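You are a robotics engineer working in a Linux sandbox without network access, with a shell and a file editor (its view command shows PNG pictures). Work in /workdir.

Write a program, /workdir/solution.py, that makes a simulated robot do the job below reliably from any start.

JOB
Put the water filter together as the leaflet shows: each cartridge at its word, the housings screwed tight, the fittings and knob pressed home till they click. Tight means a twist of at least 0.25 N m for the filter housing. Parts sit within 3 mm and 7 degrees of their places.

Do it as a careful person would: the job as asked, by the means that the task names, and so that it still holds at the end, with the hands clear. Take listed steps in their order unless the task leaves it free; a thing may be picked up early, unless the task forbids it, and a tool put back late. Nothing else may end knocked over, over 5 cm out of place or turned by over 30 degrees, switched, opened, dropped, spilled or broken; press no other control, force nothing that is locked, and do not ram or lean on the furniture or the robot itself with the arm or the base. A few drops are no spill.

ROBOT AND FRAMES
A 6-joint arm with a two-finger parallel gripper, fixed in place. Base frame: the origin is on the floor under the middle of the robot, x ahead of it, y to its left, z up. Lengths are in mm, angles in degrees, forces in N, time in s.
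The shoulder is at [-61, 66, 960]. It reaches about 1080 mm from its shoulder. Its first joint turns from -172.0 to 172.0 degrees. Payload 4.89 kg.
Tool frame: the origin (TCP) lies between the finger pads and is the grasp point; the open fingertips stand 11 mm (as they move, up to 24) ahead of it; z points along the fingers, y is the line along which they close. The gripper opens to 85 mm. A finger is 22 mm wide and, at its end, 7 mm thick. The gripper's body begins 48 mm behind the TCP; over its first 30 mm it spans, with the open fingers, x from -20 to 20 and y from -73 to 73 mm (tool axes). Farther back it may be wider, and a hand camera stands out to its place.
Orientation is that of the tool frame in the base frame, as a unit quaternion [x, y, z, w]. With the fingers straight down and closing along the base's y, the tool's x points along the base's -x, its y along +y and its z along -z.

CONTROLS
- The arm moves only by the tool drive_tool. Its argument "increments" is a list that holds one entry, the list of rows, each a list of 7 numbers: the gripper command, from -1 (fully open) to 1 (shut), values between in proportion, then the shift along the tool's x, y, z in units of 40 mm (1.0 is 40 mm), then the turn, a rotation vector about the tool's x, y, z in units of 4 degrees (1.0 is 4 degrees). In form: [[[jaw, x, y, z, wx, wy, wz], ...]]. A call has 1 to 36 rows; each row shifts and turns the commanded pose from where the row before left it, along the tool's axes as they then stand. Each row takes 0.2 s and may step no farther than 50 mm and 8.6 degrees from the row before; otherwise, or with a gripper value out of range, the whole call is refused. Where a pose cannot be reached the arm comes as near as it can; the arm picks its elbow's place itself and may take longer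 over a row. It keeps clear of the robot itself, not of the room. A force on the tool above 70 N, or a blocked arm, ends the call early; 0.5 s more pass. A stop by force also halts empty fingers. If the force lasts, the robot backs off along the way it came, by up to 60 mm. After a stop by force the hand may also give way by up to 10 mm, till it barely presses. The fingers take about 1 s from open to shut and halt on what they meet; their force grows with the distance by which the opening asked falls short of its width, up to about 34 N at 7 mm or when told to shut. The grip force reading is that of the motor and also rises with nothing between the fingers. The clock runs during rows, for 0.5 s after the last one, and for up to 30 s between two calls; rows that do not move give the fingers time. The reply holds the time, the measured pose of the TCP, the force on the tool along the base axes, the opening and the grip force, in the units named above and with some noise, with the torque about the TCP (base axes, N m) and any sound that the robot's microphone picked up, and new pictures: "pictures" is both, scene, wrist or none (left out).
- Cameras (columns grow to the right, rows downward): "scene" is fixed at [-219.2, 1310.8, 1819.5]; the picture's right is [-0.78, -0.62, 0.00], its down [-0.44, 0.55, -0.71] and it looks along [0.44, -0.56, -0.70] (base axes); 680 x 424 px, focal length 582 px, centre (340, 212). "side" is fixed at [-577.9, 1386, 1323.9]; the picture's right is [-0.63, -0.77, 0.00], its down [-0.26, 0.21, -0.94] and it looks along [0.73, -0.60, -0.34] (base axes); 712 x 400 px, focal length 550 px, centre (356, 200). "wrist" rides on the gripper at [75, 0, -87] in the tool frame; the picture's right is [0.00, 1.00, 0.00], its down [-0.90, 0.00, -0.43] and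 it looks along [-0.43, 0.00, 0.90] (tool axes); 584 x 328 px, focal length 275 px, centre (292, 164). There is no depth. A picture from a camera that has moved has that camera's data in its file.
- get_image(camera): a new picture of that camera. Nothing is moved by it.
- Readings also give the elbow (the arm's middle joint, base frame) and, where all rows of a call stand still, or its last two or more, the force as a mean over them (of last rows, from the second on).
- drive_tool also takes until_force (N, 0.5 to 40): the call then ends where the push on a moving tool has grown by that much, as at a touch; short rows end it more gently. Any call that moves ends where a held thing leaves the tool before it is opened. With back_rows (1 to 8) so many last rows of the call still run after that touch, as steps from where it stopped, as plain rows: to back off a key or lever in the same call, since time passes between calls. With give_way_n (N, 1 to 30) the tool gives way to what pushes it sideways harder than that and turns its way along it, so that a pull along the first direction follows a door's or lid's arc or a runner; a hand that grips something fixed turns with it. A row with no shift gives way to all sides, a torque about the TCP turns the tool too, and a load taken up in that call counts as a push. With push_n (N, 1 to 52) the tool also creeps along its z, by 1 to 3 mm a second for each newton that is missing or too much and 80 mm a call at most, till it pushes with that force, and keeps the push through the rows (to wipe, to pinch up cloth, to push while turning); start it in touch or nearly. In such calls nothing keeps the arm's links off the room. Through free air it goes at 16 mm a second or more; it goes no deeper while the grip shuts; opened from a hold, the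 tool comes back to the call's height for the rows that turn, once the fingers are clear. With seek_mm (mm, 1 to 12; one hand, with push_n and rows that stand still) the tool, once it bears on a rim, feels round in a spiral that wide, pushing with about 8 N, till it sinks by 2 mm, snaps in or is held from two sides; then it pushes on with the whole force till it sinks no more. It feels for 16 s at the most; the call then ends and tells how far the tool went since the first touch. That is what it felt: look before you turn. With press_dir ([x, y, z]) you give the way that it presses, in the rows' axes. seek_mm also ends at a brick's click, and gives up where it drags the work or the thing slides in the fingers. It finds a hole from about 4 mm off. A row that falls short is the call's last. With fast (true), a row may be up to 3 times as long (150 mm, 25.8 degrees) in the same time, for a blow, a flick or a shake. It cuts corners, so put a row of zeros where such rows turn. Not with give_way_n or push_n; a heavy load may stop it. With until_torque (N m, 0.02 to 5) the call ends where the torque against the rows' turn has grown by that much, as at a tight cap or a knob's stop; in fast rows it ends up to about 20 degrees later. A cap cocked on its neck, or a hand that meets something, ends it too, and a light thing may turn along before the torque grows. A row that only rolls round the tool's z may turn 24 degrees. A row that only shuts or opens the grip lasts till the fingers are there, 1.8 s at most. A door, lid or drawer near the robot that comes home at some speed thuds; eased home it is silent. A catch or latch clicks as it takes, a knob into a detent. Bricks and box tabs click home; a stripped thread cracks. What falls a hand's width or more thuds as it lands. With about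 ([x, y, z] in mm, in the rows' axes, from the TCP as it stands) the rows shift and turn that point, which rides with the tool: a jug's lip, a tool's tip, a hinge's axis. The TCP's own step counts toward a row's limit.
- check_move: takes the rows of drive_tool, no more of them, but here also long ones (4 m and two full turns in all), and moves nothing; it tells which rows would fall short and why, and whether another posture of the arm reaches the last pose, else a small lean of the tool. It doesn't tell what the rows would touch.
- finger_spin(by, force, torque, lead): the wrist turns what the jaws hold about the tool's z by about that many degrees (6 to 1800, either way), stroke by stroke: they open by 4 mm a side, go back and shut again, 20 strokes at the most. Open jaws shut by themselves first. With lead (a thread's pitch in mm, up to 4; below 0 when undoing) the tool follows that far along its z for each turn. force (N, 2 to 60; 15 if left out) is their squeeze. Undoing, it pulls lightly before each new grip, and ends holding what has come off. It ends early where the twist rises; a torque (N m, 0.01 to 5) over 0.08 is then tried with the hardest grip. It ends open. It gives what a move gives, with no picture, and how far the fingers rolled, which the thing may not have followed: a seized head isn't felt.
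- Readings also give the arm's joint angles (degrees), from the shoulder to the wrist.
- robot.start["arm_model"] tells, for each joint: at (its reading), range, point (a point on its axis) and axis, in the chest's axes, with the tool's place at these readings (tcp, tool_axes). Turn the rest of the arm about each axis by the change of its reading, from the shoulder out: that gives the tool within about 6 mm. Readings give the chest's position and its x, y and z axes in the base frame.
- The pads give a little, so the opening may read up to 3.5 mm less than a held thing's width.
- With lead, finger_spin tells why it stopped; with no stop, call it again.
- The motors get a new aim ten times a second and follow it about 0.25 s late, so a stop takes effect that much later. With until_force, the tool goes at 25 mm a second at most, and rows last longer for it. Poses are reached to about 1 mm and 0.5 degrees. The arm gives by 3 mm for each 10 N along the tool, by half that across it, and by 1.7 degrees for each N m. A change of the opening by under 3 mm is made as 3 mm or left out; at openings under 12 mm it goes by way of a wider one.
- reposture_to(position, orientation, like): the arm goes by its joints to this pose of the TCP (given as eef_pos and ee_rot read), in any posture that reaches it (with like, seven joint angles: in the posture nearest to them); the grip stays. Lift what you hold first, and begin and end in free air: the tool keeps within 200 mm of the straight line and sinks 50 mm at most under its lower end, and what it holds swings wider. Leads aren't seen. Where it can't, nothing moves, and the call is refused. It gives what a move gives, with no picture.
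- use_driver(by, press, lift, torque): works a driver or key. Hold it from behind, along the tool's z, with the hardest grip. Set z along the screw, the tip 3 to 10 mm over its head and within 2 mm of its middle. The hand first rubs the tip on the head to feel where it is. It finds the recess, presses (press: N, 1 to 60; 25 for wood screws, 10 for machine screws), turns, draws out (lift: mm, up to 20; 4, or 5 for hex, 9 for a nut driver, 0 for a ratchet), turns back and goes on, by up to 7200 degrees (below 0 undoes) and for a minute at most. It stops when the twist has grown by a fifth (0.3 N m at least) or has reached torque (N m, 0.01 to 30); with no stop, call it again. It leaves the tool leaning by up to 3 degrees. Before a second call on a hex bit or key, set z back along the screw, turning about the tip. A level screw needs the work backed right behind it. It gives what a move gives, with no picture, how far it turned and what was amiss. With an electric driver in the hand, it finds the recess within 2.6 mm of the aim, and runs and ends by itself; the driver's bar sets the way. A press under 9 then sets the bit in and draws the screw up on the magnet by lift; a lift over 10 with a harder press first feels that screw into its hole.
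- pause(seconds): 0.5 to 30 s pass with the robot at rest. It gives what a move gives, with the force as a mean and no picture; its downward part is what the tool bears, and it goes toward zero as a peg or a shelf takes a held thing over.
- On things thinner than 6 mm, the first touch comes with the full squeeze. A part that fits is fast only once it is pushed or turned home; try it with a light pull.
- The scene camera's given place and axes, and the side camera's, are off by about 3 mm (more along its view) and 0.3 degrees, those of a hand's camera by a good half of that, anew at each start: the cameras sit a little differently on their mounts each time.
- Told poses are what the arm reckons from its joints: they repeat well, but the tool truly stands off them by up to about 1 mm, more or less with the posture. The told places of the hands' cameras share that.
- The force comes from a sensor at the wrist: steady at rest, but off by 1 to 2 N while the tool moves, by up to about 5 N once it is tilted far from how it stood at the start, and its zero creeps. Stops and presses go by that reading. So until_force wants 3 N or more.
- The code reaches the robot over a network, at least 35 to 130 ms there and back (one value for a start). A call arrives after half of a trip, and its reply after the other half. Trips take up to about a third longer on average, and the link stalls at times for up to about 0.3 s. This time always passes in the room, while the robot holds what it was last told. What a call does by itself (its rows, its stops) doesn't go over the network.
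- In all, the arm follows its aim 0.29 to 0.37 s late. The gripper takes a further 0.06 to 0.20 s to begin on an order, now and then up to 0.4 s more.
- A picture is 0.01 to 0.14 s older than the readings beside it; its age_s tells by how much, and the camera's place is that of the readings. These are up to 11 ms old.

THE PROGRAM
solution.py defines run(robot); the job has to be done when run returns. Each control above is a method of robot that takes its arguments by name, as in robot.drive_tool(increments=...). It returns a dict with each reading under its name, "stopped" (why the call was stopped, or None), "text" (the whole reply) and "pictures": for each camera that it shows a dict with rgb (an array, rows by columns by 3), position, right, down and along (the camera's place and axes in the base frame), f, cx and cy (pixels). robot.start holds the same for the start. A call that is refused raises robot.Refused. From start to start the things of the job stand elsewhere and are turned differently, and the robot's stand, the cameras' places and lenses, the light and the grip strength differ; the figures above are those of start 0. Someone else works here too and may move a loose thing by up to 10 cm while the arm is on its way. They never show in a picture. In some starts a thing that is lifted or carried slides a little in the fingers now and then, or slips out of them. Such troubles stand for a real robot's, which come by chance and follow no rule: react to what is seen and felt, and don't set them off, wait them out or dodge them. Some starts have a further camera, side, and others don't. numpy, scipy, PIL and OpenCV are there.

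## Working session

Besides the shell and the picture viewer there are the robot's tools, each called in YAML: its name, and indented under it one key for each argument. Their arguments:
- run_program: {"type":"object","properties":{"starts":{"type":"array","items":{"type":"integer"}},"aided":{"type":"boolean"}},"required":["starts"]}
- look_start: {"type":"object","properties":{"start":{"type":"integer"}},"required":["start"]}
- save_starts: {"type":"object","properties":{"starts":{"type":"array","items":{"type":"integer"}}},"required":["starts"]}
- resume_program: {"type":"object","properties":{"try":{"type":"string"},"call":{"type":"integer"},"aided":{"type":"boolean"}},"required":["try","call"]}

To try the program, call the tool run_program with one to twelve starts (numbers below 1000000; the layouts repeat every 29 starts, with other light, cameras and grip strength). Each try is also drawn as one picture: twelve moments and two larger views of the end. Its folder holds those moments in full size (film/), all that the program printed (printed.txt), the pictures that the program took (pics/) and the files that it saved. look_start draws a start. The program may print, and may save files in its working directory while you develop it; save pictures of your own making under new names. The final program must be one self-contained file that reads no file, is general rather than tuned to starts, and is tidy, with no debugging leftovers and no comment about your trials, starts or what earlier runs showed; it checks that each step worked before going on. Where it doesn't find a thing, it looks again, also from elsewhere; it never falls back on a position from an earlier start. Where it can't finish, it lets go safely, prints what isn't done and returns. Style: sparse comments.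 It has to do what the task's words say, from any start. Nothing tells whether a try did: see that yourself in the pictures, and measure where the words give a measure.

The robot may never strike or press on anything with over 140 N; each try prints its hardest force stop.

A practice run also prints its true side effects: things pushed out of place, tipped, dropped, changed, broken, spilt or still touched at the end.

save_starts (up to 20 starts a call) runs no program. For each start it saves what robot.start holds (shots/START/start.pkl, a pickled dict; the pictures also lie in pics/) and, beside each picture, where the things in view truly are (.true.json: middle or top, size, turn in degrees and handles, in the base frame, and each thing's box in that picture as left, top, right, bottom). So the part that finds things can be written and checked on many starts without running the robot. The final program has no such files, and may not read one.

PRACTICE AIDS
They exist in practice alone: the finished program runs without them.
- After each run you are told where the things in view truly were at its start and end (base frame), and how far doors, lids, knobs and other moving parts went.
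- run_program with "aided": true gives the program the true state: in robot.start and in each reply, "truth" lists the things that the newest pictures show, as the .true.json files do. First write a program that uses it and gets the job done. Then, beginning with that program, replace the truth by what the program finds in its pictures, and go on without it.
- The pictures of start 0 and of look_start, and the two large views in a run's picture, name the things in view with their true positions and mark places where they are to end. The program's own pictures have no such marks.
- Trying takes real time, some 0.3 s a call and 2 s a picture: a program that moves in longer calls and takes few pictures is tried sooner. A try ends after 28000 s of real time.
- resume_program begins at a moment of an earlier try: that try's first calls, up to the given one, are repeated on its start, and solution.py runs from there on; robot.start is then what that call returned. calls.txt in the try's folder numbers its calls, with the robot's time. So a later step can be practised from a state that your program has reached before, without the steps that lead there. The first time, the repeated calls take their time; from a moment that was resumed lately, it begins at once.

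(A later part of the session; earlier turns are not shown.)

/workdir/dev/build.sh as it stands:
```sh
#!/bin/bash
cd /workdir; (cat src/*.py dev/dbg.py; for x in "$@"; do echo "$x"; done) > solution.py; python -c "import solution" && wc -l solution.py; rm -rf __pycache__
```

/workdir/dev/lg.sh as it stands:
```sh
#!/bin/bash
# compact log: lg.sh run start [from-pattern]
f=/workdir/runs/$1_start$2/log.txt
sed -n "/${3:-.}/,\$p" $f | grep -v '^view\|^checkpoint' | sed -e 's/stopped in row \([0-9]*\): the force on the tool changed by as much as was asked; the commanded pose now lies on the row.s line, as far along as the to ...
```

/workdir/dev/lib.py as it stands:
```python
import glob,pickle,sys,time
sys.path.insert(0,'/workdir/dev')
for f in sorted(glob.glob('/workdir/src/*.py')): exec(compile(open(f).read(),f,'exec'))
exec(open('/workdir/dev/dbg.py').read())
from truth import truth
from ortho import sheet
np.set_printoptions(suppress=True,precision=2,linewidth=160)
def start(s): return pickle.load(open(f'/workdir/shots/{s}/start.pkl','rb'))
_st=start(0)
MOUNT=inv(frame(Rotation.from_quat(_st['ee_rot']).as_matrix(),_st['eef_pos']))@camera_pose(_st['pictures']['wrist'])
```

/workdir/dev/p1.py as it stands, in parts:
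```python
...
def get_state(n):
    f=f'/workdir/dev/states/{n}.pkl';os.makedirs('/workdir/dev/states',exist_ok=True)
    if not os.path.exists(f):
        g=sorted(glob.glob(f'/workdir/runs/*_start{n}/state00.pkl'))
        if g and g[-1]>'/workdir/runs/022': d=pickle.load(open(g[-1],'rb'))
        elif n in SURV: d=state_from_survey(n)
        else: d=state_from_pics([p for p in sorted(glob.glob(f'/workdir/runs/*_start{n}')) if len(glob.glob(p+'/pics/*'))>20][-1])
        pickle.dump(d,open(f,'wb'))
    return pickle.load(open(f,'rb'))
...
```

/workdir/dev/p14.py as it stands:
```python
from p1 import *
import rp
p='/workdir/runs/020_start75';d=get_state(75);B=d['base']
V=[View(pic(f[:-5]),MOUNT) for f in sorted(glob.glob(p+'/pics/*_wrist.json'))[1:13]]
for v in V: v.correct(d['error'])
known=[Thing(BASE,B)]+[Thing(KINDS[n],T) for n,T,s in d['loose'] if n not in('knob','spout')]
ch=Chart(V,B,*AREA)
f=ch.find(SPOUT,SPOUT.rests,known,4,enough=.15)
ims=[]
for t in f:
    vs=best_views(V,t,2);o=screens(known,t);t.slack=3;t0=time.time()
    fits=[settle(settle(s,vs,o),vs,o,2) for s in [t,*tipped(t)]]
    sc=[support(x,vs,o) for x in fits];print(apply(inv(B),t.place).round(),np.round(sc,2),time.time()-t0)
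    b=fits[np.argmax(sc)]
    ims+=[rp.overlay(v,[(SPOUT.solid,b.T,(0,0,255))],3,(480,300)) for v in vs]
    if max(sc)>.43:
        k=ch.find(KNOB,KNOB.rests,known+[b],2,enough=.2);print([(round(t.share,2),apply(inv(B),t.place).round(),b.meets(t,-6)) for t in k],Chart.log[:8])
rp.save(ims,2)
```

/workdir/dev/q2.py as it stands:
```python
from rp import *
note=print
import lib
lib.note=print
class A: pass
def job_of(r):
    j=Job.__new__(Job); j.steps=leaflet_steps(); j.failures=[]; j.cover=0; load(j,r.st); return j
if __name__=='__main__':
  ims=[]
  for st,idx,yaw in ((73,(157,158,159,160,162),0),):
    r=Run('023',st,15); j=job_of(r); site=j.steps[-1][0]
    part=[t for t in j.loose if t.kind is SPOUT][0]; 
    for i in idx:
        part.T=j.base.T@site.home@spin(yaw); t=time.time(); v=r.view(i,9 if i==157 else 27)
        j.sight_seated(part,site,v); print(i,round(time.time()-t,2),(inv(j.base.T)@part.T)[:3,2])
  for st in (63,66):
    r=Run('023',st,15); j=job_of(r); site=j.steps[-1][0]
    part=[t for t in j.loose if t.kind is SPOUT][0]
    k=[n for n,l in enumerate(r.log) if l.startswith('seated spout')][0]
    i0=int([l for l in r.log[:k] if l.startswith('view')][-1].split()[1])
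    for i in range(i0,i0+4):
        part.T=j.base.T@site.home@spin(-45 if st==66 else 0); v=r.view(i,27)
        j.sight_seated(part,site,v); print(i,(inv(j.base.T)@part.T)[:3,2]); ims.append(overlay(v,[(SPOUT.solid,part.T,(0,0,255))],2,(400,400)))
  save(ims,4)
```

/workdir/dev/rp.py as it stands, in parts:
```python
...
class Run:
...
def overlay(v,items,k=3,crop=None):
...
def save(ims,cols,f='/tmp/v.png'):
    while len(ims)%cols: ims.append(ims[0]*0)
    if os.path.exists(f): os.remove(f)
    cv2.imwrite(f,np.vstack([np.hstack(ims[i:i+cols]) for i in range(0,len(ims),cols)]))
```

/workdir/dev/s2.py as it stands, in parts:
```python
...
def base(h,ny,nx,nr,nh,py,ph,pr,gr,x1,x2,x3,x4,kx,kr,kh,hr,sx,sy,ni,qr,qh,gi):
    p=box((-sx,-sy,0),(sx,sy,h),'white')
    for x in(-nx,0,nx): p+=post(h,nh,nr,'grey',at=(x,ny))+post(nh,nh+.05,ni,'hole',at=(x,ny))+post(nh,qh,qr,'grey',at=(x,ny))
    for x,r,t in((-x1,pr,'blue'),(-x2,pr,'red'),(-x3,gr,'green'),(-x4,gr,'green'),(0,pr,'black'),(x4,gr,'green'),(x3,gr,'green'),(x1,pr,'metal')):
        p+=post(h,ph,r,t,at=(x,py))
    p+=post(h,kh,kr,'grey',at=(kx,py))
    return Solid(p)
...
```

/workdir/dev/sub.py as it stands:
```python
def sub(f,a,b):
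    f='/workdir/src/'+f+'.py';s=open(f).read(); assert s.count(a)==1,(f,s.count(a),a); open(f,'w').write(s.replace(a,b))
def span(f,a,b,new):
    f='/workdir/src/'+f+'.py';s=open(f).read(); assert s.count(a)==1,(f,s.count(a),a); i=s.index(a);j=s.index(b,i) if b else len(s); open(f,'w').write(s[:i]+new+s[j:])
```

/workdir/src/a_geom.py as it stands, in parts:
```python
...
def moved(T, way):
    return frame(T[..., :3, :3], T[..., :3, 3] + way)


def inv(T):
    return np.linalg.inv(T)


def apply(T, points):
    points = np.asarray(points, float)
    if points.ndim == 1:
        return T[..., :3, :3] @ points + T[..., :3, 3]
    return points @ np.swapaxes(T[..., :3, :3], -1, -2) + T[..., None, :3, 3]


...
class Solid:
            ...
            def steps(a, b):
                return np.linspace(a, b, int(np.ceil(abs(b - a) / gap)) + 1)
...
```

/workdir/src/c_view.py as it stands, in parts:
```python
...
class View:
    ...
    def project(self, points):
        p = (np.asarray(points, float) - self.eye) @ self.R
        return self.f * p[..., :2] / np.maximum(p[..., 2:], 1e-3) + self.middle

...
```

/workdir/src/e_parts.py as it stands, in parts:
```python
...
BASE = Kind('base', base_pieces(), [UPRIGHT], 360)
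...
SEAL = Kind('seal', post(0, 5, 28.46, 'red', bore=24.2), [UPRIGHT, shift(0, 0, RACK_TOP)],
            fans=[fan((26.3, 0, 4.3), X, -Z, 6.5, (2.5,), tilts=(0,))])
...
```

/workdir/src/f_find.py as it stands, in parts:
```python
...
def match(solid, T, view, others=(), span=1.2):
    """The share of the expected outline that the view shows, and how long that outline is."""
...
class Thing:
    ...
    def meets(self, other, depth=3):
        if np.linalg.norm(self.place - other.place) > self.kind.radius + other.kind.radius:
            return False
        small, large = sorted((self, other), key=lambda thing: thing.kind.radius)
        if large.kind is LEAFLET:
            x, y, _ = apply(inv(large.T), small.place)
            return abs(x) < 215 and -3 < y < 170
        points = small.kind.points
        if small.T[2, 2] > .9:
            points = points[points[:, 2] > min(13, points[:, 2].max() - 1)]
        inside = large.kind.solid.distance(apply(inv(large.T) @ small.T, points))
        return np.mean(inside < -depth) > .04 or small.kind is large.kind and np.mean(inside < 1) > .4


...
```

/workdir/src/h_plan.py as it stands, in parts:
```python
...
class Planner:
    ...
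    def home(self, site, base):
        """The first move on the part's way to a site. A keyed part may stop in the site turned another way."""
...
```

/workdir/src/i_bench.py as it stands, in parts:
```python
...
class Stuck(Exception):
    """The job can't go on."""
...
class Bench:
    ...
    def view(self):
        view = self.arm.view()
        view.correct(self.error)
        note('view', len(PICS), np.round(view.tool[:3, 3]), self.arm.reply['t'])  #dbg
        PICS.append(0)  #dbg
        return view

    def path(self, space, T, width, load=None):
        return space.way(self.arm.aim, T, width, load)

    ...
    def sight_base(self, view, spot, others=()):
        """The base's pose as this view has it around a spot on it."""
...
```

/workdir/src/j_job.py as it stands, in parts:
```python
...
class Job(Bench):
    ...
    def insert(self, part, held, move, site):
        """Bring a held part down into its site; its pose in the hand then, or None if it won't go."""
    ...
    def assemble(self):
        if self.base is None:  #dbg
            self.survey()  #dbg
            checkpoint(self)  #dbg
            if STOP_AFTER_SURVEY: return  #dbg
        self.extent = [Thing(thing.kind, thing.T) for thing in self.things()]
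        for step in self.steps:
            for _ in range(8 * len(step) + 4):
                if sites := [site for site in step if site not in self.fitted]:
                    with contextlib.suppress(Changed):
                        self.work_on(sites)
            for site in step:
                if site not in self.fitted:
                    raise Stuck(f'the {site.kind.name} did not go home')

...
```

View /tmp/v.png

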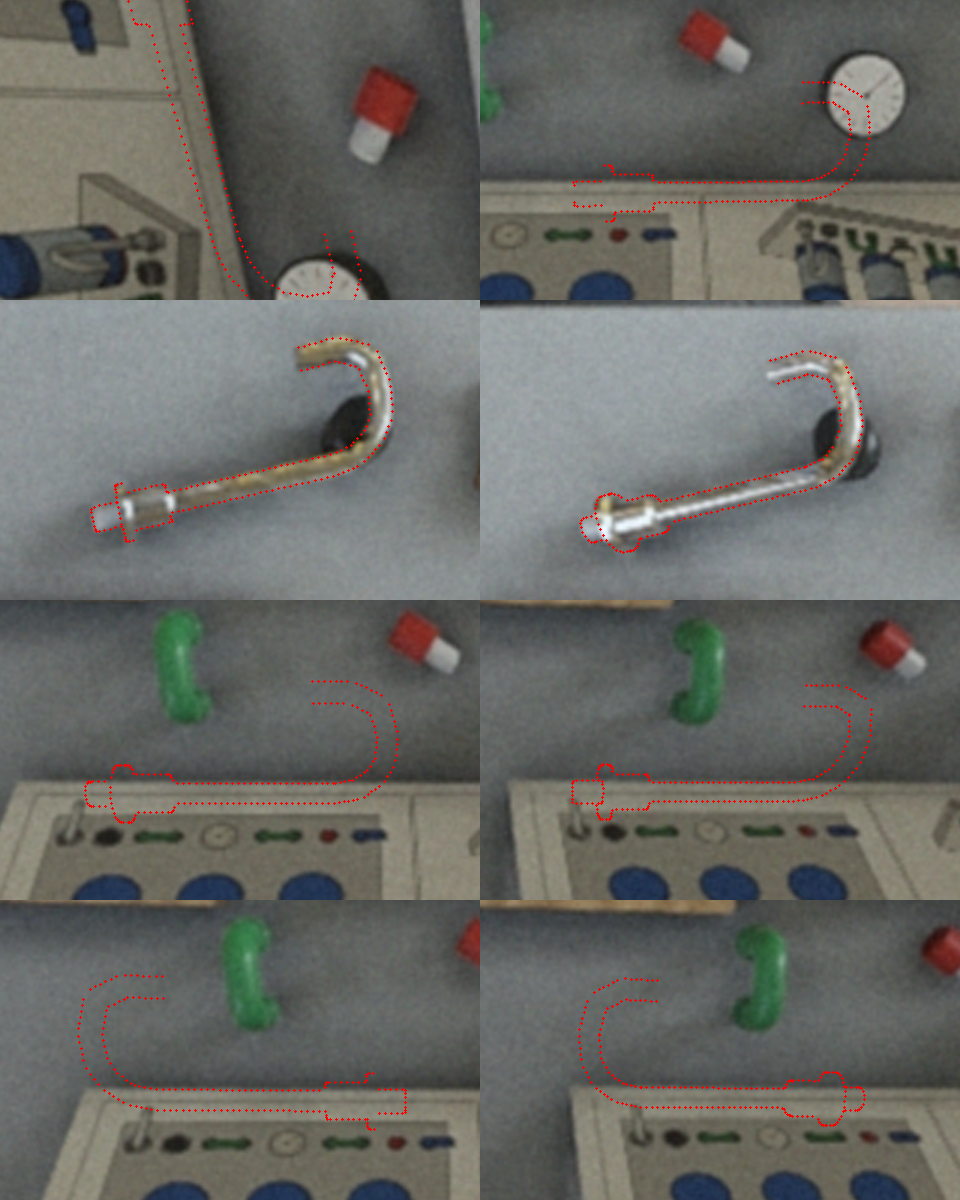

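```bash
cd /workdir; cat > /tmp/ed.py <<'E'
import sys; sys.path.insert(0,'/workdir/dev')
from sub import *
sub('f_find','''            x, y, _ = apply(inv(large.T), small.place)
            return abs(x) < 215 and -3 < y < 170
''','''            x, y, _ = apply(inv(large.T) @ small.T, small.kind.points).T
            return np.mean((np.abs(x) < 215) & (y > -3) & (y < 170)) > .3
''')
sub('j_job','''                if sites := [site for site in step if site not in self.fitted]:
''','''                if self.arm.reply['t'] > LIMIT: raise Stuck('time')  #dbg
                if sites := [site for site in step if site not in self.fitted]:
''')
E
python /tmp/ed.py; echo "LIMIT = 1500" >> dev/dbg.py; cd dev; OMP_NUM_THREADS=1 python p14.py; cd ..; dev/build.sh
```

```text
[ 184. -180.    8.] [0.47 0.46 0.36 0.46 0.43 0.47 0.39 0.37 0.35 0.43 0.28 0.42 0.45] 2.807218551635742
[(np.float64(0.35), array([-141., -135.,    8.]), False), (np.float64(0.28), array([  43., -174.,    8.]), False)] [(np.float64(0.19), 0.78, array([  -8., -163.,    9.])), (np.float64(0.17), 0.74, array([  -5., -165.,   13.])), (np.float64(0.25), 0.7, array([ -92., -147.,   13.])), (np.float64(0.24), 0.69, array([ -92., -146.,    8.])), (np.float64(0.18), 0.68, array([  27., -170.,    8.])), (np.float64(0.2), 0.67, array([ -38., -157.,    8.])), (np.float64(0.17), 0.66, array([ -39., -159.,   13.])), (np.float64(0.28), 0.66, array([  43., -174.,    8.]))]
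[ 185. -143.    8.] [0.27 0.28 0.28 0.27 0.22 0.26 0.27 0.28 0.24 0.3  0.27 0.27 0.29] 2.8976993560791016
[-423.   52.    8.] [0.22 0.24 0.25 0.22 0.24 0.23 0.23 0.23 0.2  0.23 0.23 0.21 0.23] 2.1785173416137695
[237. 365.   8.] [0.26 0.16 0.26 0.33 0.33 0.24 0.19 0.31 0.34 0.16 0.21 0.31 0.27] 0.9926333427429199
2335 solution.py
```

run_program:
  starts: [133,119,141,137,130,132,134,135]

```text
start 133: the program ran to its end; ended at 1191 s after 467 calls; force stops 0; side effects: none; picture: runs/027_start133/film.png
truly, at the start (base frame, mm): filter base middle [441.0, 504.0, 767.0], turned -88.0 degrees; housing seal middle [300.0, 634.0, 755.0], turned -100.0 degrees; silt cartridge middle [519.0, 704.0, 783.0], turned 2.0 degrees; housing seal middle [284.0, 547.0, 755.0], turned -100.0 degrees; carbon cartridge middle [325.0, 716.0, 783.0], turned -7.0 degrees; housing seal middle [268.0, 461.0, 755.0], turned -100.0 degrees; mineral cartridge middle [387.0, 719.0, 783.0], turned 16.0 degrees; link tube middle [527.0, 126.0, 763.0], turned -76.0 degrees; link tube middle [559.0, 336.0, 763.0], turned -178.0 degrees; filter housing middle [314.0, 798.0, 789.0], turned -79.0 degrees; filter housing middle [412.0, 810.0, 789.0], turned -89.0 degrees; filter housing middle [580.0, 871.0, 768.0], turned -27.0 degrees; inlet elbow middle [305.0, 161.0, 748.0], turned -62.0 degrees; drain stopper middle [550.0, 429.0, 748.0], turned 59.0 degrees; pressure gauge middle [567.0, 486.0, 758.0], turned -91.0 degrees; filter spout middle [269.0, 316.0, 756.0], turned -108.0 degrees
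truly, at the end (base frame, mm): filter base middle [444.0, 504.0, 767.0], turned -89.0 degrees; housing seal middle [473.0, 591.0, 771.0], turned -102.0 degrees; silt cartridge middle [474.0, 591.0, 811.0], turned 1.0 degrees; housing seal middle [476.0, 505.0, 771.0], turned -113.0 degrees; carbon cartridge middle [475.0, 505.0, 811.0], turned -23.0 degrees; housing seal middle [478.0, 419.0, 771.0], turned -46.0 degrees; mineral cartridge middle [478.0, 419.0, 811.0], turned -3.0 degrees; link tube middle [403.0, 448.0, 791.0], turned -89.0 degrees; link tube middle [400.0, 556.0, 791.0], turned -89.0 degrees; filter housing middle [473.0, 591.0, 823.0], turned -85.0 degrees; filter housing middle [476.0, 505.0, 823.0], turned -117.0 degrees; filter housing middle [478.0, 419.0, 823.0], turned 11.0 degrees; inlet elbow middle [398.0, 642.0, 787.0], turned -88.0 degrees; drain stopper middle [399.0, 603.0, 782.0], turned 179.0 degrees; pressure gauge middle [402.0, 503.0, 786.0], turned -88.0 degrees; filter spout middle [386.0, 372.0, 832.0], turned -91.0 degrees
The water filter is assembled.

start 119: the program ran to its end; ended at 295 s after 132 calls; force stops 0; side effects: none; picture: runs/027_start119/film.png
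truly, at the start (base frame, mm): filter base middle [469.0, -458.0, 767.0], turned -179.0 degrees; housing seal middle [565.0, -318.0, 755.0], turned 175.0 degrees; silt cartridge middle [545.0, -589.0, 783.0], turned -106.0 degrees; housing seal middle [478.0, -311.0, 755.0], turned 175.0 degrees; carbon cartridge middle [659.0, -353.0, 783.0], turned -69.0 degrees; housing seal middle [390.0, -304.0, 755.0], turned 175.0 degrees; mineral cartridge middle [669.0, -437.0, 783.0], turned 9.0 degrees; link tube middle [104.0, -305.0, 763.0], turned -150.0 degrees; link tube middle [81.0, -410.0, 763.0], turned 119.0 degrees; filter housing middle [762.0, -355.0, 768.0], turned -170.0 degrees; filter housing middle [775.0, -476.0, 768.0], turned -109.0 degrees; filter housing middle [754.0, -672.0, 768.0], turned 141.0 degrees; inlet elbow middle [218.0, -373.0, 748.0], turned 29.0 degrees; drain stopper middle [427.0, -618.0, 748.0], turned -35.0 degrees; pressure gauge middle [297.0, -335.0, 758.0], turned -38.0 degrees; filter spout middle [84.0, -534.0, 749.0], turned 52.0 degrees
truly, at the end (base frame, mm): filter base middle [469.0, -458.0, 767.0], turned -179.0 degrees; housing seal middle [556.0, -490.0, 771.0], turned 158.0 degrees; silt cartridge middle [545.0, -589.0, 783.0], turned -106.0 degrees; housing seal middle [477.0, -311.0, 755.0], turned 175.0 degrees; carbon cartridge middle [659.0, -353.0, 783.0], turned -69.0 degrees; housing seal middle [390.0, -304.0, 755.0], turned 175.0 degrees; mineral cartridge middle [669.0, -437.0, 783.0], turned 9.0 degrees; link tube middle [104.0, -305.0, 763.0], turned -150.0 degrees; link tube middle [81.0, -410.0, 763.0], turned 119.0 degrees; filter housing middle [762.0, -355.0, 768.0], turned -170.0 degrees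; filter housing middle [775.0, -476.0, 768.0], turned -109.0 degrees; filter housing middle [754.0, -672.0, 768.0], turned 141.0 degrees; inlet elbow middle [218.0, -373.0, 748.0], turned 29.0 degrees; drain stopper middle [427.0, -618.0, 748.0], turned -35.0 degrees; pressure gauge middle [297.0, -335.0, 758.0], turned -38.0 degrees; filter spout middle [84.0, -534.0, 749.0], turned 52.0 degrees
Stopped: the seal did not go home
Not done: seal, seal, seal, silt cartridge, carbon cartridge, mineral cartridge, housing, housing, housing, link, link, stopper, elbow, gauge, knob, spout

start 141: the program ran to its end; ended at 562 s after 195 calls; force stops 0; side effects: none; picture: runs/027_start141/film.png
truly, at the start (base frame, mm): filter base middle [512.0, -569.0, 767.0], turned -176.0 degrees; housing seal middle [602.0, -435.0, 755.0], turned 175.0 degrees; silt cartridge middle [640.0, -714.0, 783.0], turned -10.0 degrees; housing seal middle [514.0, -427.0, 755.0], turned 175.0 degrees; carbon cartridge middle [713.0, -437.0, 783.0], turned -160.0 degrees; housing seal middle [427.0, -419.0, 755.0], turned 175.0 degrees; mineral cartridge middle [717.0, -690.0, 783.0], turned -88.0 degrees; link tube middle [162.0, -636.0, 747.0], turned -21.0 degrees; link tube middle [360.0, -385.0, 763.0], turned 97.0 degrees; filter housing middle [816.0, -484.0, 768.0], turned 46.0 degrees; filter housing middle [734.0, -606.0, 768.0], turned -167.0 degrees; filter housing middle [809.0, -729.0, 768.0], turned -57.0 degrees; inlet elbow middle [196.0, -724.0, 748.0], turned -126.0 degrees; drain stopper middle [127.0, -538.0, 748.0], turned 93.0 degrees; pressure gauge middle [181.0, -431.0, 758.0], turned -89.0 degrees; filter spout middle [359.0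, -743.0, 749.0], turned 115.0 degrees
truly, at the end (base frame, mm): filter base middle [511.0, -568.0, 767.0], turned -176.0 degrees; housing seal middle [599.0, -595.0, 771.0], turned 178.0 degrees; silt cartridge middle [599.0, -594.0, 811.0], turned 20.0 degrees; housing seal middle [513.0, -600.0, 771.0], turned -168.0 degrees; carbon cartridge middle [513.0, -600.0, 811.0], turned -145.0 degrees; housing seal middle [426.0, -606.0, 771.0], turned -155.0 degrees; mineral cartridge middle [427.0, -606.0, 811.0], turned -88.0 degrees; link tube middle [161.0, -651.0, 747.0], turned -19.0 degrees; link tube middle [563.0, -522.0, 791.0], turned 4.0 degrees; filter housing middle [599.0, -594.0, 823.0], turned 88.0 degrees; filter housing middle [513.0, -600.0, 823.0], turned 103.0 degrees; filter housing middle [427.0, -606.0, 823.0], turned -136.0 degrees; inlet elbow middle [196.0, -724.0, 748.0], turned -126.0 degrees; drain stopper middle [127.0, -538.0, 748.0], turned 93.0 degrees; pressure gauge middle [181.0, -431.0, 758.0], turned -89.0 degrees; filter spout middle [359.0, -743.0, 749.0], turned 115.0 degrees
Stopped: the link lies where it cannot be gripped
Not done: link, stopper, elbow, gauge, knob, spout

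start 137: the program ran to its end; ended at 499 s after 175 calls; force stops 0; side effects: none; picture: runs/027_start137/film.png
truly, at the start (base frame, mm): filter base middle [560.0, -527.0, 767.0], turned -180.0 degrees; housing seal middle [648.0, -383.0, 755.0], turned -180.0 degrees; silt cartridge middle [766.0, -656.0, 783.0], turned -87.0 degrees; housing seal middle [560.0, -383.0, 755.0], turned -180.0 degrees; carbon cartridge middle [749.0, -475.0, 783.0], turned 15.0 degrees; housing seal middle [472.0, -383.0, 755.0], turned -180.0 degrees; mineral cartridge middle [757.0, -555.0, 783.0], turned 166.0 degrees; link tube middle [337.0, -651.0, 763.0], turned 32.0 degrees; link tube middle [226.0, -508.0, 763.0], turned 80.0 degrees; filter housing middle [844.0, -409.0, 768.0], turned -165.0 degrees; filter housing middle [840.0, -563.0, 768.0], turned -172.0 degrees; filter housing middle [870.0, -688.0, 768.0], turned 73.0 degrees; inlet elbow middle [302.0, -338.0, 748.0], turned -10.0 degrees; pressure gauge middle [452.0, -651.0, 758.0], turned 137.0 degrees; filter spout middle [383.0, -324.0, 744.0], turned 86.0 degrees; flow knob middle [328.0, -387.0, 749.0], turned 120.0 degrees
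truly, at the end (base frame, mm): filter base middle [561.0, -527.0, 767.0], turned 180.0 degrees; housing seal middle [646.0, -560.0, 771.0], turned 179.0 degrees; silt cartridge middle [646.0, -559.0, 811.0], turned -88.0 degrees; housing seal middle [561.0, -560.0, 771.0], turned -161.0 degrees; carbon cartridge middle [561.0, -559.0, 811.0], turned 15.0 degrees; housing seal middle [475.0, -560.0, 771.0], turned -149.0 degrees; mineral cartridge middle [475.0, -559.0, 811.0], turned 165.0 degrees; link tube middle [337.0, -651.0, 763.0], turned 32.0 degrees; link tube middle [226.0, -508.0, 763.0], turned 80.0 degrees; filter housing middle [647.0, -559.0, 823.0], turned 95.0 degrees; filter housing middle [561.0, -559.0, 823.0], turned 150.0 degrees; filter housing middle [870.0, -688.0, 768.0], turned 73.0 degrees; inlet elbow middle [302.0, -338.0, 748.0], turned -10.0 degrees; pressure gauge middle [452.0, -651.0, 758.0], turned 137.0 degrees; filter spout middle [383.0, -324.0, 744.0], turned 86.0 degrees; flow knob middle [328.0, -387.0, 749.0], turned 120.0 degrees
Stopped: the housing lies where it cannot be gripped
Not done: housing, link, link, stopper, elbow, gauge, knob, spout

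start 130: the program ran to its end; ended at 1240 s after 468 calls; force stops 0; side effects: none; picture: runs/027_start130/film.png
truly, at the start (base frame, mm): filter base middle [528.0, -552.0, 767.0], turned -180.0 degrees; housing seal middle [614.0, -411.0, 755.0], turned -176.0 degrees; silt cartridge middle [732.0, -697.0, 783.0], turned -94.0 degrees; housing seal middle [526.0, -417.0, 755.0], turned -176.0 degrees; carbon cartridge middle [707.0, -429.0, 783.0], turned 167.0 degrees; housing seal middle [439.0, -424.0, 755.0], turned -176.0 degrees; mineral cartridge middle [747.0, -586.0, 783.0], turned -8.0 degrees; link tube middle [321.0, -703.0, 763.0], turned 45.0 degrees; link tube middle [268.0, -870.0, 763.0], turned -90.0 degrees; filter housing middle [802.0, -441.0, 768.0], turned -35.0 degrees; filter housing middle [858.0, -593.0, 768.0], turned -34.0 degrees; filter housing middle [836.0, -696.0, 768.0], turned -159.0 degrees; inlet elbow middle [121.0, -638.0, 748.0], turned 80.0 degrees; drain stopper middle [206.0, -725.0, 748.0], turned 142.0 degrees; pressure gauge middle [410.0, -664.0, 758.0], turned -14.0 degrees; filter spout middle [245.0, -432.0, 749.0], turned 4.0 degrees
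truly, at the end (base frame, mm): filter base middle [527.0, -552.0, 767.0], turned -180.0 degrees; housing seal middle [614.0, -583.0, 771.0], turned 154.0 degrees; silt cartridge middle [613.0, -583.0, 811.0], turned -78.0 degrees; housing seal middle [528.0, -584.0, 771.0], turned -134.0 degrees; carbon cartridge middle [527.0, -583.0, 811.0], turned 167.0 degrees; housing seal middle [441.0, -585.0, 771.0], turned -134.0 degrees; mineral cartridge middle [442.0, -584.0, 811.0], turned -8.0 degrees; link tube middle [581.0, -509.0, 791.0], turned 0.0 degrees; link tube middle [472.0, -510.0, 791.0], turned -180.0 degrees; filter housing middle [527.0, -584.0, 823.0], turned 141.0 degrees; filter housing middle [613.0, -583.0, 823.0], turned 38.0 degrees; filter housing middle [441.0, -584.0, 823.0], turned -111.0 degrees; inlet elbow middle [665.0, -509.0, 787.0], turned 180.0 degrees; drain stopper middle [627.0, -509.0, 782.0], turned 41.0 degrees; pressure gauge middle [527.0, -510.0, 786.0], turned -178.0 degrees; filter spout middle [396.0, -492.0, 832.0], turned 180.0 degrees
The water filter is assembled.

start 132: the program ran to its end; ended at 877 s after 332 calls; force stops 0; side effects: none; picture: runs/027_start132/film.png
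truly, at the start (base frame, mm): filter base middle [547.0, -457.0, 767.0], turned 180.0 degrees; housing seal middle [625.0, -329.0, 755.0], turned -177.0 degrees; silt cartridge middle [612.0, -595.0, 783.0], turned 106.0 degrees; housing seal middle [537.0, -334.0, 755.0], turned -177.0 degrees; carbon cartridge middle [765.0, -355.0, 783.0], turned 104.0 degrees; housing seal middle [449.0, -338.0, 755.0], turned -177.0 degrees; mineral cartridge middle [751.0, -483.0, 783.0], turned -70.0 degrees; link tube middle [263.0, -307.0, 763.0], turned 26.0 degrees; link tube middle [205.0, -383.0, 763.0], turned 38.0 degrees; filter housing middle [852.0, -325.0, 789.0], turned -165.0 degrees; filter housing middle [856.0, -500.0, 768.0], turned 116.0 degrees; filter housing middle [851.0, -659.0, 768.0], turned -147.0 degrees; inlet elbow middle [260.0, -649.0, 748.0], turned -23.0 degrees; drain stopper middle [515.0, -636.0, 748.0], turned -146.0 degrees; pressure gauge middle [442.0, -574.0, 758.0], turned -143.0 degrees; filter spout middle [186.0, -521.0, 749.0], turned 62.0 degrees
truly, at the end (base frame, mm): filter base middle [548.0, -457.0, 767.0], turned 180.0 degrees; housing seal middle [633.0, -490.0, 771.0], turned 168.0 degrees; silt cartridge middle [633.0, -490.0, 811.0], turned 136.0 degrees; housing seal middle [547.0, -490.0, 771.0], turned -148.0 degrees; carbon cartridge middle [548.0, -490.0, 811.0], turned 74.0 degrees; housing seal middle [462.0, -490.0, 771.0], turned -147.0 degrees; mineral cartridge middle [462.0, -489.0, 811.0], turned -56.0 degrees; link tube middle [602.0, -415.0, 791.0], turned 0.0 degrees; link tube middle [494.0, -415.0, 791.0], turned 0.0 degrees; filter housing middle [633.0, -490.0, 823.0], turned -156.0 degrees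; filter housing middle [547.0, -489.0, 823.0], turned 122.0 degrees; filter housing middle [461.0, -489.0, 823.0], turned -66.0 degrees; inlet elbow middle [686.0, -416.0, 787.0], turned 179.0 degrees; drain stopper middle [648.0, -416.0, 782.0], turned 90.0 degrees; pressure gauge middle [548.0, -415.0, 786.0], turned -177.0 degrees; filter spout middle [415.0, -396.0, 832.0], turned -174.0 degrees
Stopped: the spout did not go home
Not done: spout

start 134: the program ran to its end; ended at 223 s after 80 calls; force stops 0; side effects: none; picture: runs/027_start134/film.png
truly, at the start (base frame, mm): filter base middle [493.0, -471.0, 767.0], turned 178.0 degrees; housing seal middle [627.0, -303.0, 755.0], turned -174.0 degrees; silt cartridge middle [676.0, -607.0, 783.0], turned -27.0 degrees; housing seal middle [539.0, -312.0, 755.0], turned -174.0 degrees; carbon cartridge middle [691.0, -423.0, 783.0], turned -129.0 degrees; housing seal middle [452.0, -321.0, 755.0], turned -174.0 degrees; mineral cartridge middle [713.0, -526.0, 783.0], turned 43.0 degrees; link tube middle [291.0, -289.0, 763.0], turned -108.0 degrees; link tube middle [229.0, -679.0, 763.0], turned 46.0 degrees; filter housing middle [774.0, -372.0, 789.0], turned -151.0 degrees; filter housing middle [818.0, -478.0, 789.0], turned -170.0 degrees; filter housing middle [779.0, -681.0, 789.0], turned -152.0 degrees; inlet elbow middle [603.0, -587.0, 748.0], turned -62.0 degrees; drain stopper middle [519.0, -616.0, 748.0], turned 110.0 degrees; pressure gauge middle [181.0, -379.0, 758.0], turned 16.0 degrees; filter spout middle [424.0, -606.0, 749.0], turned 122.0 degrees
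truly, at the end (base frame, mm): filter base middle [492.0, -471.0, 767.0], turned 178.0 degrees; housing seal middle [406.0, -499.0, 771.0], turned 172.0 degrees; silt cartridge middle [577.0, -507.0, 811.0], turned -27.0 degrees; housing seal middle [577.0, -507.0, 771.0], turned -175.0 degrees; carbon cartridge middle [491.0, -504.0, 811.0], turned -124.0 degrees; housing seal middle [491.0, -503.0, 771.0], turned -174.0 degrees; mineral cartridge middle [651.0, -561.0, 759.0], turned 119.0 degrees; link tube middle [291.0, -289.0, 763.0], turned -108.0 degrees; link tube middle [229.0, -679.0, 763.0], turned 46.0 degrees; filter housing middle [774.0, -372.0, 789.0], turned -151.0 degrees; filter housing middle [818.0, -478.0, 789.0], turned -170.0 degrees; filter housing middle [779.0, -681.0, 789.0], turned -152.0 degrees; inlet elbow middle [345.0, -571.0, 748.0], turned 77.0 degrees; drain stopper middle [519.0, -616.0, 748.0], turned 110.0 degrees; pressure gauge middle [181.0, -379.0, 758.0], turned 16.0 degrees; filter spout middle [424.0, -606.0, 749.0], turned 122.0 degrees
Stopped: the mineral cartridge lies where it cannot be gripped
Not done: mineral cartridge, housing, housing, housing, link, link, stopper, elbow, gauge, knob, spout

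start 135: the program ran to its end; ended at 831 s after 311 calls; force stops 0; side effects: none; picture: runs/027_start135/film.png
truly, at the start (base frame, mm): filter base middle [405.0, -555.0, 767.0], turned 179.0 degrees; housing seal middle [521.0, -431.0, 755.0], turned 179.0 degrees; silt cartridge middle [507.0, -706.0, 783.0], turned 153.0 degrees; housing seal middle [433.0, -430.0, 755.0], turned 179.0 degrees; carbon cartridge middle [613.0, -462.0, 783.0], turned 88.0 degrees; housing seal middle [345.0, -428.0, 755.0], turned 179.0 degrees; mineral cartridge middle [609.0, -579.0, 783.0], turned 160.0 degrees; link tube middle [106.0, -740.0, 763.0], turned -44.0 degrees; link tube middle [22.0, -548.0, 763.0], turned -26.0 degrees; filter housing middle [707.0, -433.0, 789.0], turned 164.0 degrees; filter housing middle [717.0, -570.0, 768.0], turned -69.0 degrees; filter housing middle [667.0, -685.0, 768.0], turned 10.0 degrees; inlet elbow middle [50.0, -430.0, 748.0], turned 51.0 degrees; drain stopper middle [145.0, -446.0, 748.0], turned 136.0 degrees; pressure gauge middle [10.0, -703.0, 758.0], turned 43.0 degrees; filter spout middle [292.0, -700.0, 749.0], turned 177.0 degrees
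truly, at the end (base frame, mm): filter base middle [404.0, -558.0, 767.0], turned 179.0 degrees; housing seal middle [488.0, -592.0, 771.0], turned 178.0 degrees; silt cartridge middle [489.0, -592.0, 811.0], turned 167.0 degrees; housing seal middle [403.0, -590.0, 771.0], turned 178.0 degrees; carbon cartridge middle [404.0, -590.0, 811.0], turned 88.0 degrees; housing seal middle [317.0, -588.0, 771.0], turned 179.0 degrees; mineral cartridge middle [318.0, -587.0, 811.0], turned 159.0 degrees; link tube middle [460.0, -517.0, 791.0], turned -1.0 degrees; link tube middle [352.0, -514.0, 791.0], turned -1.0 degrees; filter housing middle [317.0, -588.0, 823.0], turned 140.0 degrees; filter housing middle [489.0, -592.0, 823.0], turned 83.0 degrees; filter housing middle [403.0, -590.0, 823.0], turned -145.0 degrees; inlet elbow middle [544.0, -521.0, 787.0], turned 168.0 degrees; drain stopper middle [505.0, -518.0, 782.0], turned 88.0 degrees; pressure gauge middle [405.0, -516.0, 786.0], turned 178.0 degrees; filter spout middle [275.0, -494.0, 832.0], turned 179.0 degrees
The water filter is assembled.
```

```bash
cd /workdir; W=150 dev/lg.sh 027 119 | head -70
```

```text
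survey [(leaf, 1.0), (bloc, 0.56), (rack, 0.41), (hous, 0.62), (hous, 0.62), (hous, 0.55), (mine, 0.45), (carb, 0.62), (silt, 0.72), (seal, 0.75), (se
admit mineral cartridge 0.44 True ([-200. , -19.7, -0. ]), tilt, 0.0, yaw, 0.0)
CARRY seal ([-97.3, -139.1, 12. ]), tilt, 0.0, yaw, -0.0) to ([-86., 32., 28.]), tilt, 0.0, yaw, -15.0) seated cost 11.6 gape 24.5 tilts [0. 0.]
confirm seal 0.68 [-0.2 -0.4 0. ] 0.0
confirm seal 0.73 [0.4 -0.3 0. ] 0.0
pick seal short 0.5 None opening 6.8 6.5 F [0.02 0.16 0.74]
held 0.72 [-0.2 -0.6 -0. ][-0.2 -0.1 0. ]
bring True 11 None 6.8
load seal 0.82 [0. -0.4 0. ][-0.9 -0.2 -0. ] slid 0.81 [0.2 -0.5 -0.3][-1. -0.2 -0. ] 
base 0.74 702 [0.5 0.3 -0.1] -0.03
insert seal 0 0
in 16.9 F@5 [-0.1 -0.3 0.3] []
base 0.73 964 [0.1 -0.1 -0.1] 0.01
seated seal 0.66 1 [0.2 6.4 0.1 0. ]
base 0.72 622 [-0.3 0. 0.3] -0.02
seated seal 0.63 1 [0.1 7.4 0.2 0. ]
press 7 [1.4 -0.8 10.3] F@6 [3.2 -0.5 1.7] []
base 0.73 644 [-0. -0. 0.3] -0.0
seated seal 0.72 1 [0.2 7.9 0.3 0. ]
base 0.73 627 [0.1 -0.1 0.4] 0.01
seated seal 0.7 1 [0.2 8. 0.4 0. ]
press 7 [-0.2 0.3 2.2] F@11 [-0.4 0.1 1.5] []
base 0.73 640 [0.1 -0. 0.5] 0.02
seated seal 0.4 1 [0. 5.1 0.1 0. ]
base 0.75 629 [-0.2 0.1 0.2] 0.02
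seated seal 0.48 1 [0.1 3.9 0.1 0. ]
press 7 [-0.3 -0.4 2.2] F@8 [0.1 -0.6 1.1] []
base 0.73 632 [-0.1 0.1 0.6] -0.03
seated seal 0.35 1 [0. 5.1 0.1 0. ]
base 0.75 621 [0.2 -0.1 0.6] -0.01
seated seal 0.43 1 [0.1 4.4 0.1 0. ]
press 7 [-0.1 0.1 2.2] F@9 [0.2 0.5 1.6] []
base 0.71 635 [0.2 -0. 0.8] -0.0
seated seal 0.43 1 [0.1 4.5 0.1 0. ]
base 0.75 626 [-0.3 -0.1 0.5] 0.0
seated seal 0.47 1 [0.1 4.4 0.1 0. ]
press 7 [0.6 0.3 2.3] F@9 [-0.1 0.4 0.9] []
base 0.74 631 [-0.2 -0. 0.4] 0.02
seated seal 0.37 1 [0. 5.1 0.1 0. ]
base 0.74 622 [0.2 0.1 0.5] -0.02
seated seal 0.44 1 [0.1 4.5 0.1 0. ]
press 7 [-0.9 -0.3 2.1] F@10 [0.1 0.6 1.7] []
base 0.74 635 [-0. -0.1 0.5] 0.0
seated seal 0.41 1 [0.1 4.5 0.1 0. ]
base 0.73 626 [-0.2 0.2 0.5] 0.02
seated seal 0.39 1 [0.1 4.5 0.1 0. ]
press 7 [0.5 -0.1 2.1] F@10 [-0.6 0.2 1.5] []
base 0.73 634 [0.1 -0.1 0.7] -0.03
seated seal 0.41 1 [0.1 4.5 0.1 0. ]
base 0.74 625 [0.1 -0.1 0.6] 0.01
seated seal 0.45 1 [0. 4.4 0.1 0. ]
press 7 [0.2 -0.4 1.9] F@9 [-0.3 0. 0.9] []
base 0.73 639 [-0. 0. 0.4] 0.01
seated seal 0.45 1 [0.1 3.9 0.1 0. ]
base 0.74 630 [-0.2 0.1 0.4] -0.0
seated seal 0.43 1 [0. 4.4 0. 0. ]
press 7 [0.3 0. 2.4] F@9 [0.6 -0.1 2.3] []
base 0.75 637 [0.1 -0.1 0.5] -0.01
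seated seal 0.44 1 [0.1 4.5 0. 0. ]
base 0.74 629 [0.1 0.2 0.6] -0.03
seated seal 0.44 1 [0.1 3.9 0.1 0. ]
press 7 [-0.4 -0.7 2.1] F@8 [0.1 -0.3 1.2] []
base 0.75 633 [-0.2 0. 0.3] 0.03
seated seal 0.43 1 [0.1 4.5 0.1 0. ]
base 0.73 626 [0.1 -0.1 0.4] -0.03
seated seal 0.46 1 [0.1 3.9 0.1 0. ]
press 7 [0.6 0. 2.2] F@8 [0.2 -0.4 0.5] []
base 0.73 638 [-0.1 0.1 0.4] 0.01
seated seal 0.51 1 [0.1 3.2 0.1 0. ]
base 0.74 626 [-0.1 -0.2 0.3] 0.02
```

```bash
cd /workdir; grep -n 'view\|seated seal\|press' runs/027_start119/log.txt | sed -n 14,40p | cut -c1-100; cd dev; cat > p15.py <<'E'
from q2 import *
r=Run('027',119,0); j=job_of(r); site=j.steps[0][0]
ims=[]
for i in map(int,sys.argv[1:]):
    v=r.view(i,50); b=j.sight_base(v,site.home[:3,3],[(SEAL.solid,j.base.T@site.home)])
    T=b@site.home
    print([round(match(SEAL.solid,moved(T,z*Z),v,[(BASE.solid,b)])[0],2) for z in range(-1,10)])
    ims+=[overlay(v,[(SEAL.solid,T,(0,255,0))],4,(480,400)),overlay(v,[(SEAL.solid,T,(0,255,0))],4,(480,400))*0]
    im=cv2.resize(v.rgb,None,fx=4,fy=4,interpolation=cv2.INTER_CUBIC)[...,::-1];c=(v.project(T[:3,3])*4).astype(int);x=np.clip(c[0]-240,0,im.shape[1]-480);y=np.clip(c[1]-200,0,im.shape[0]-400);ims[-1]=im[y:y+400,x:x+480]
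save(ims,2)
E
OMP_NUM_THREADS=1 python p15.py 19 21 23
```

```text
15:view 13 [ 672. -459.  918.] 59.4
16:view 14 [ 744. -390.  913.] 60.8
20:view 15 [ 539. -325.  868.] 72.3
22:view 16 [ 540. -326.  808.] 73.8
25:view 17 [ 540. -326.  778.] 77.5
28:view 18 [ 529. -489.  825.] 80.7
33:view 19 [ 531. -490.  891.] 87.8
35:seated seal 0.66 1 [0.2 6.4 0.1 0. ]
36:view 20 [ 555. -490.  858.] 90.8
38:seated seal 0.63 1 [0.1 7.4 0.2 0. ]
39:press 7 [ 1.4 -0.8 10.3] stopped in row 6: the force on the tool changed by as much as was asked;
40:view 21 [ 554. -489.  866.] 96.2
42:seated seal 0.72 1 [0.2 7.9 0.3 0. ]
43:view 22 [ 554. -489.  858.] 97.7
45:seated seal 0.7 1 [0.2 8.  0.4 0. ]
46:press 7 [-0.2  0.3  2.2] stopped in row 11: the force on the tool changed by as much as was asked
47:view 23 [ 554. -490.  866.] 104.2
49:seated seal 0.4 1 [0.  5.1 0.1 0. ]
50:view 24 [ 554. -490.  858.] 105.6
52:seated seal 0.48 1 [0.1 3.9 0.1 0. ]
53:press 7 [-0.3 -0.4  2.2] stopped in row 8: the force on the tool changed by as much as was asked;
54:view 25 [ 554. -489.  862.] 111.7
56:seated seal 0.35 1 [0.  5.1 0.1 0. ]
57:view 26 [ 554. -490.  859.] 113.1
59:seated seal 0.43 1 [0.1 4.4 0.1 0. ]
60:press 7 [-0.1  0.1  2.2] stopped in row 9: the force on the tool changed by as much as was asked;
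61:view 27 [ 555. -489.  863.] 119.2
base 0.73 965 [ 0.5  0.2 -0.1] -0.01
[0.68, 0.58, 0.5, 0.53, 0.57, 0.64, 0.62, 0.62, 0.68, 0.78, 0.77]
base 0.72 651 [-0.3 -0.   0.3] -0.02
[0.56, 0.39, 0.38, 0.41, 0.55, 0.64, 0.7, 0.63, 0.69, 0.74, 0.8]
base 0.73 648 [ 0.2 -0.1  0.5] 0.02
[0.61, 0.5, 0.49, 0.48, 0.55, 0.52, 0.45, 0.34, 0.36, 0.29, 0.25]
```

View /tmp/v.png

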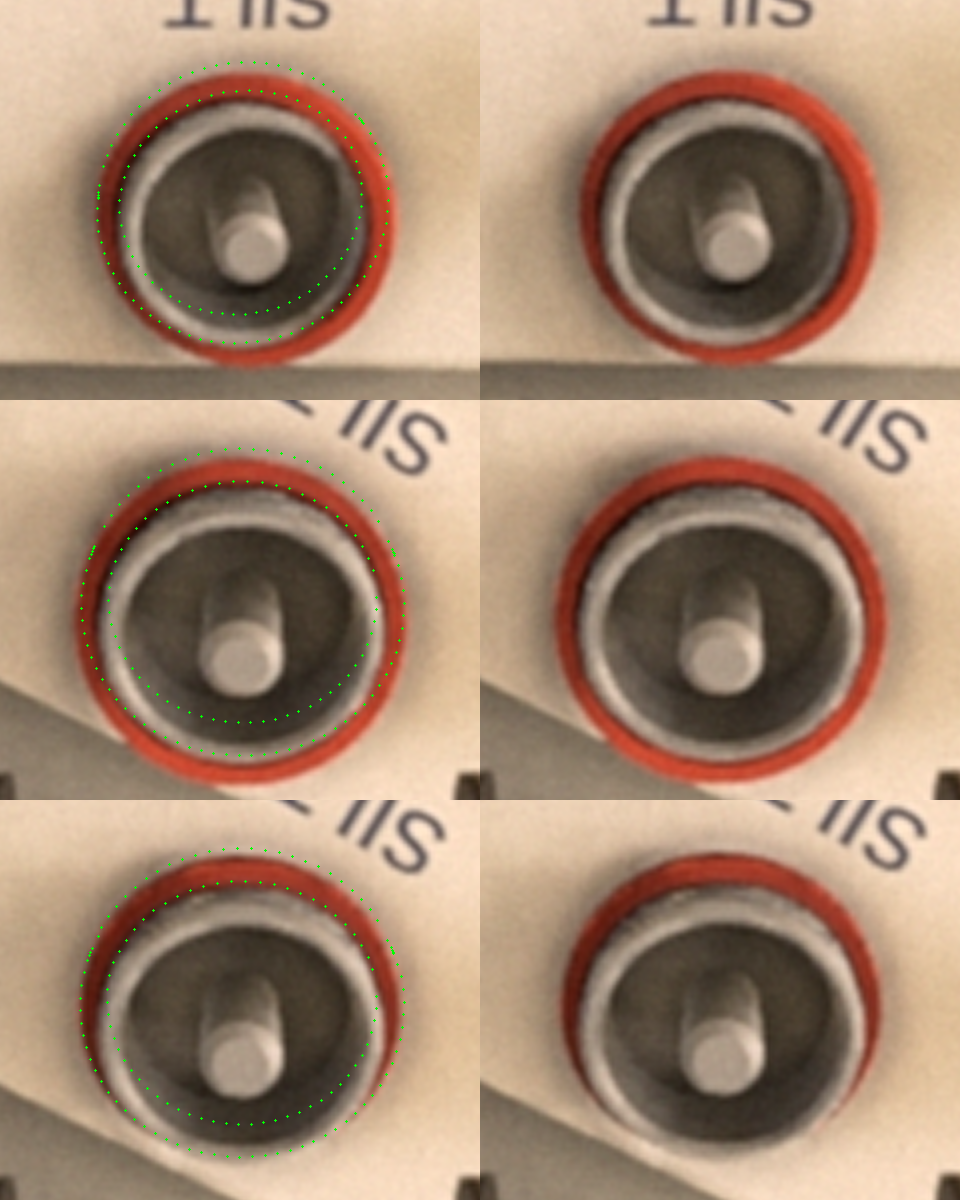

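```bash
cd /workdir; grep -h -A3 '^press 7' runs/027_start13[023457]/log.txt runs/027_start141/log.txt runs/023*/log.txt | grep '^press\|^seated' | cut -c1-34 | paste - - | head -40; echo; W=150 dev/lg.sh 027 134 'DONE carbon' | head -60
```

```text
press 7 [-0.3  0.1  0.9] stopped i	seated seal 0.65 1 [ 0.  -1.1  0. 
press 7 [-0.  -0.1  1.2] stopped i	seated seal 0.69 1 [ 0.1 -0.4  0. 
press 7 [2.4 0.3 5.3] stopped in r	seated seal 0.66 1 [0.2 5.  0.3 0.
press 7 [-0.9  0.3  0.9] stopped i	seated seal 0.67 1 [ 0.1 -1.   0. 
press 7 [ 0.5 -0.3  0.6] stopped i	seated seal 0.54 1 [0.2 2.9 0.2 0.
press 7 [0.2 0.2 0.9] stopped in r	seated seal 0.56 1 [ 0.1 -1.   0. 

DONE carbon cartridge 195.7
CARRY mineral cartridge ([-221.8, 45.6, -0.3]), tilt, 0.1, yaw, 0.2) to ([86., 32., 28.]), tilt, 0.0, yaw, -0.0) seated cost 1.2 gape 55.0 tilts [0. 0
confirm mineral cartridge 0.62 [0.2 0. 0. ] 0.0
confirm mineral cartridge 0.66 [0.2 -0. 0. ] 0.0
pick mineral cartridge short 1.3 None opening 37.2 37 F [0.09 0.56 0.09]
held 0.53 [0.4 -0.1 -0.1][-0. -0.2 -0. ]
dropped stopped in row 7: the held thing left the tool; the commanded pose is now the measured one 4.7 []
seek mineral cartridge [711.8 -526.3 974.4]
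admit mineral cartridge 0.65 True ([-196.6, 61.7, 18.5]), tilt, 90.0, yaw, 31.4)
```

```bash
cd /workdir; tail -22 runs/027_start134/calls.txt | cut -c1-260; tail -12 runs/027_start134/log.txt | cut -c1-200
```

```text
59 163.5 s drive_tool
60 166.1 s drive_tool
61 170.0 s drive_tool
62 171.6 s drive_tool
63 174.1 s drive_tool
64 175.5 s drive_tool
65 179.2 s drive_tool
66 188.3 s drive_tool
67 191.9 s drive_tool
68 193.0 s drive_tool
69 195.7 s drive_tool
70 200.1 s drive_tool
71 201.7 s drive_tool
72 204.4 s drive_tool
73 206.6 s drive_tool
74 208.8 s drive_tool
75 210.6 s drive_tool
76 212.5 s drive_tool
77 213.9 s drive_tool
78 218.7 s drive_tool
79 219.9 s drive_tool
80 222.7 s drive_tool
view 45 [ 711. -527.  861.] 201.7
confirm mineral cartridge 0.66 [ 0.2 -0.   0. ] 0.0
pick mineral cartridge short 1.3 None opening 37.2 37 F [0.09 0.56 0.09]
view 46 [ 712. -527.  820.] 206.6
held 0.53 [ 0.4 -0.1 -0.1][-0.  -0.2 -0. ]
dropped stopped in row 7: the held thing left the tool; the commanded pose is now the measured one 4.7 []
seek mineral cartridge [ 711.8 -526.3  974.4]
view 47 [ 702. -511.  976.] 212.5
view 48 [ 779. -476.  975.] 213.9
view 49 [ 680. -559.  892.] 218.7
view 50 [ 719. -510.  895.] 219.9
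admit mineral cartridge 0.65 True (array([-196.6,   61.7,   18.5]), 'tilt', 90.0, 'yaw', 31.4)
```

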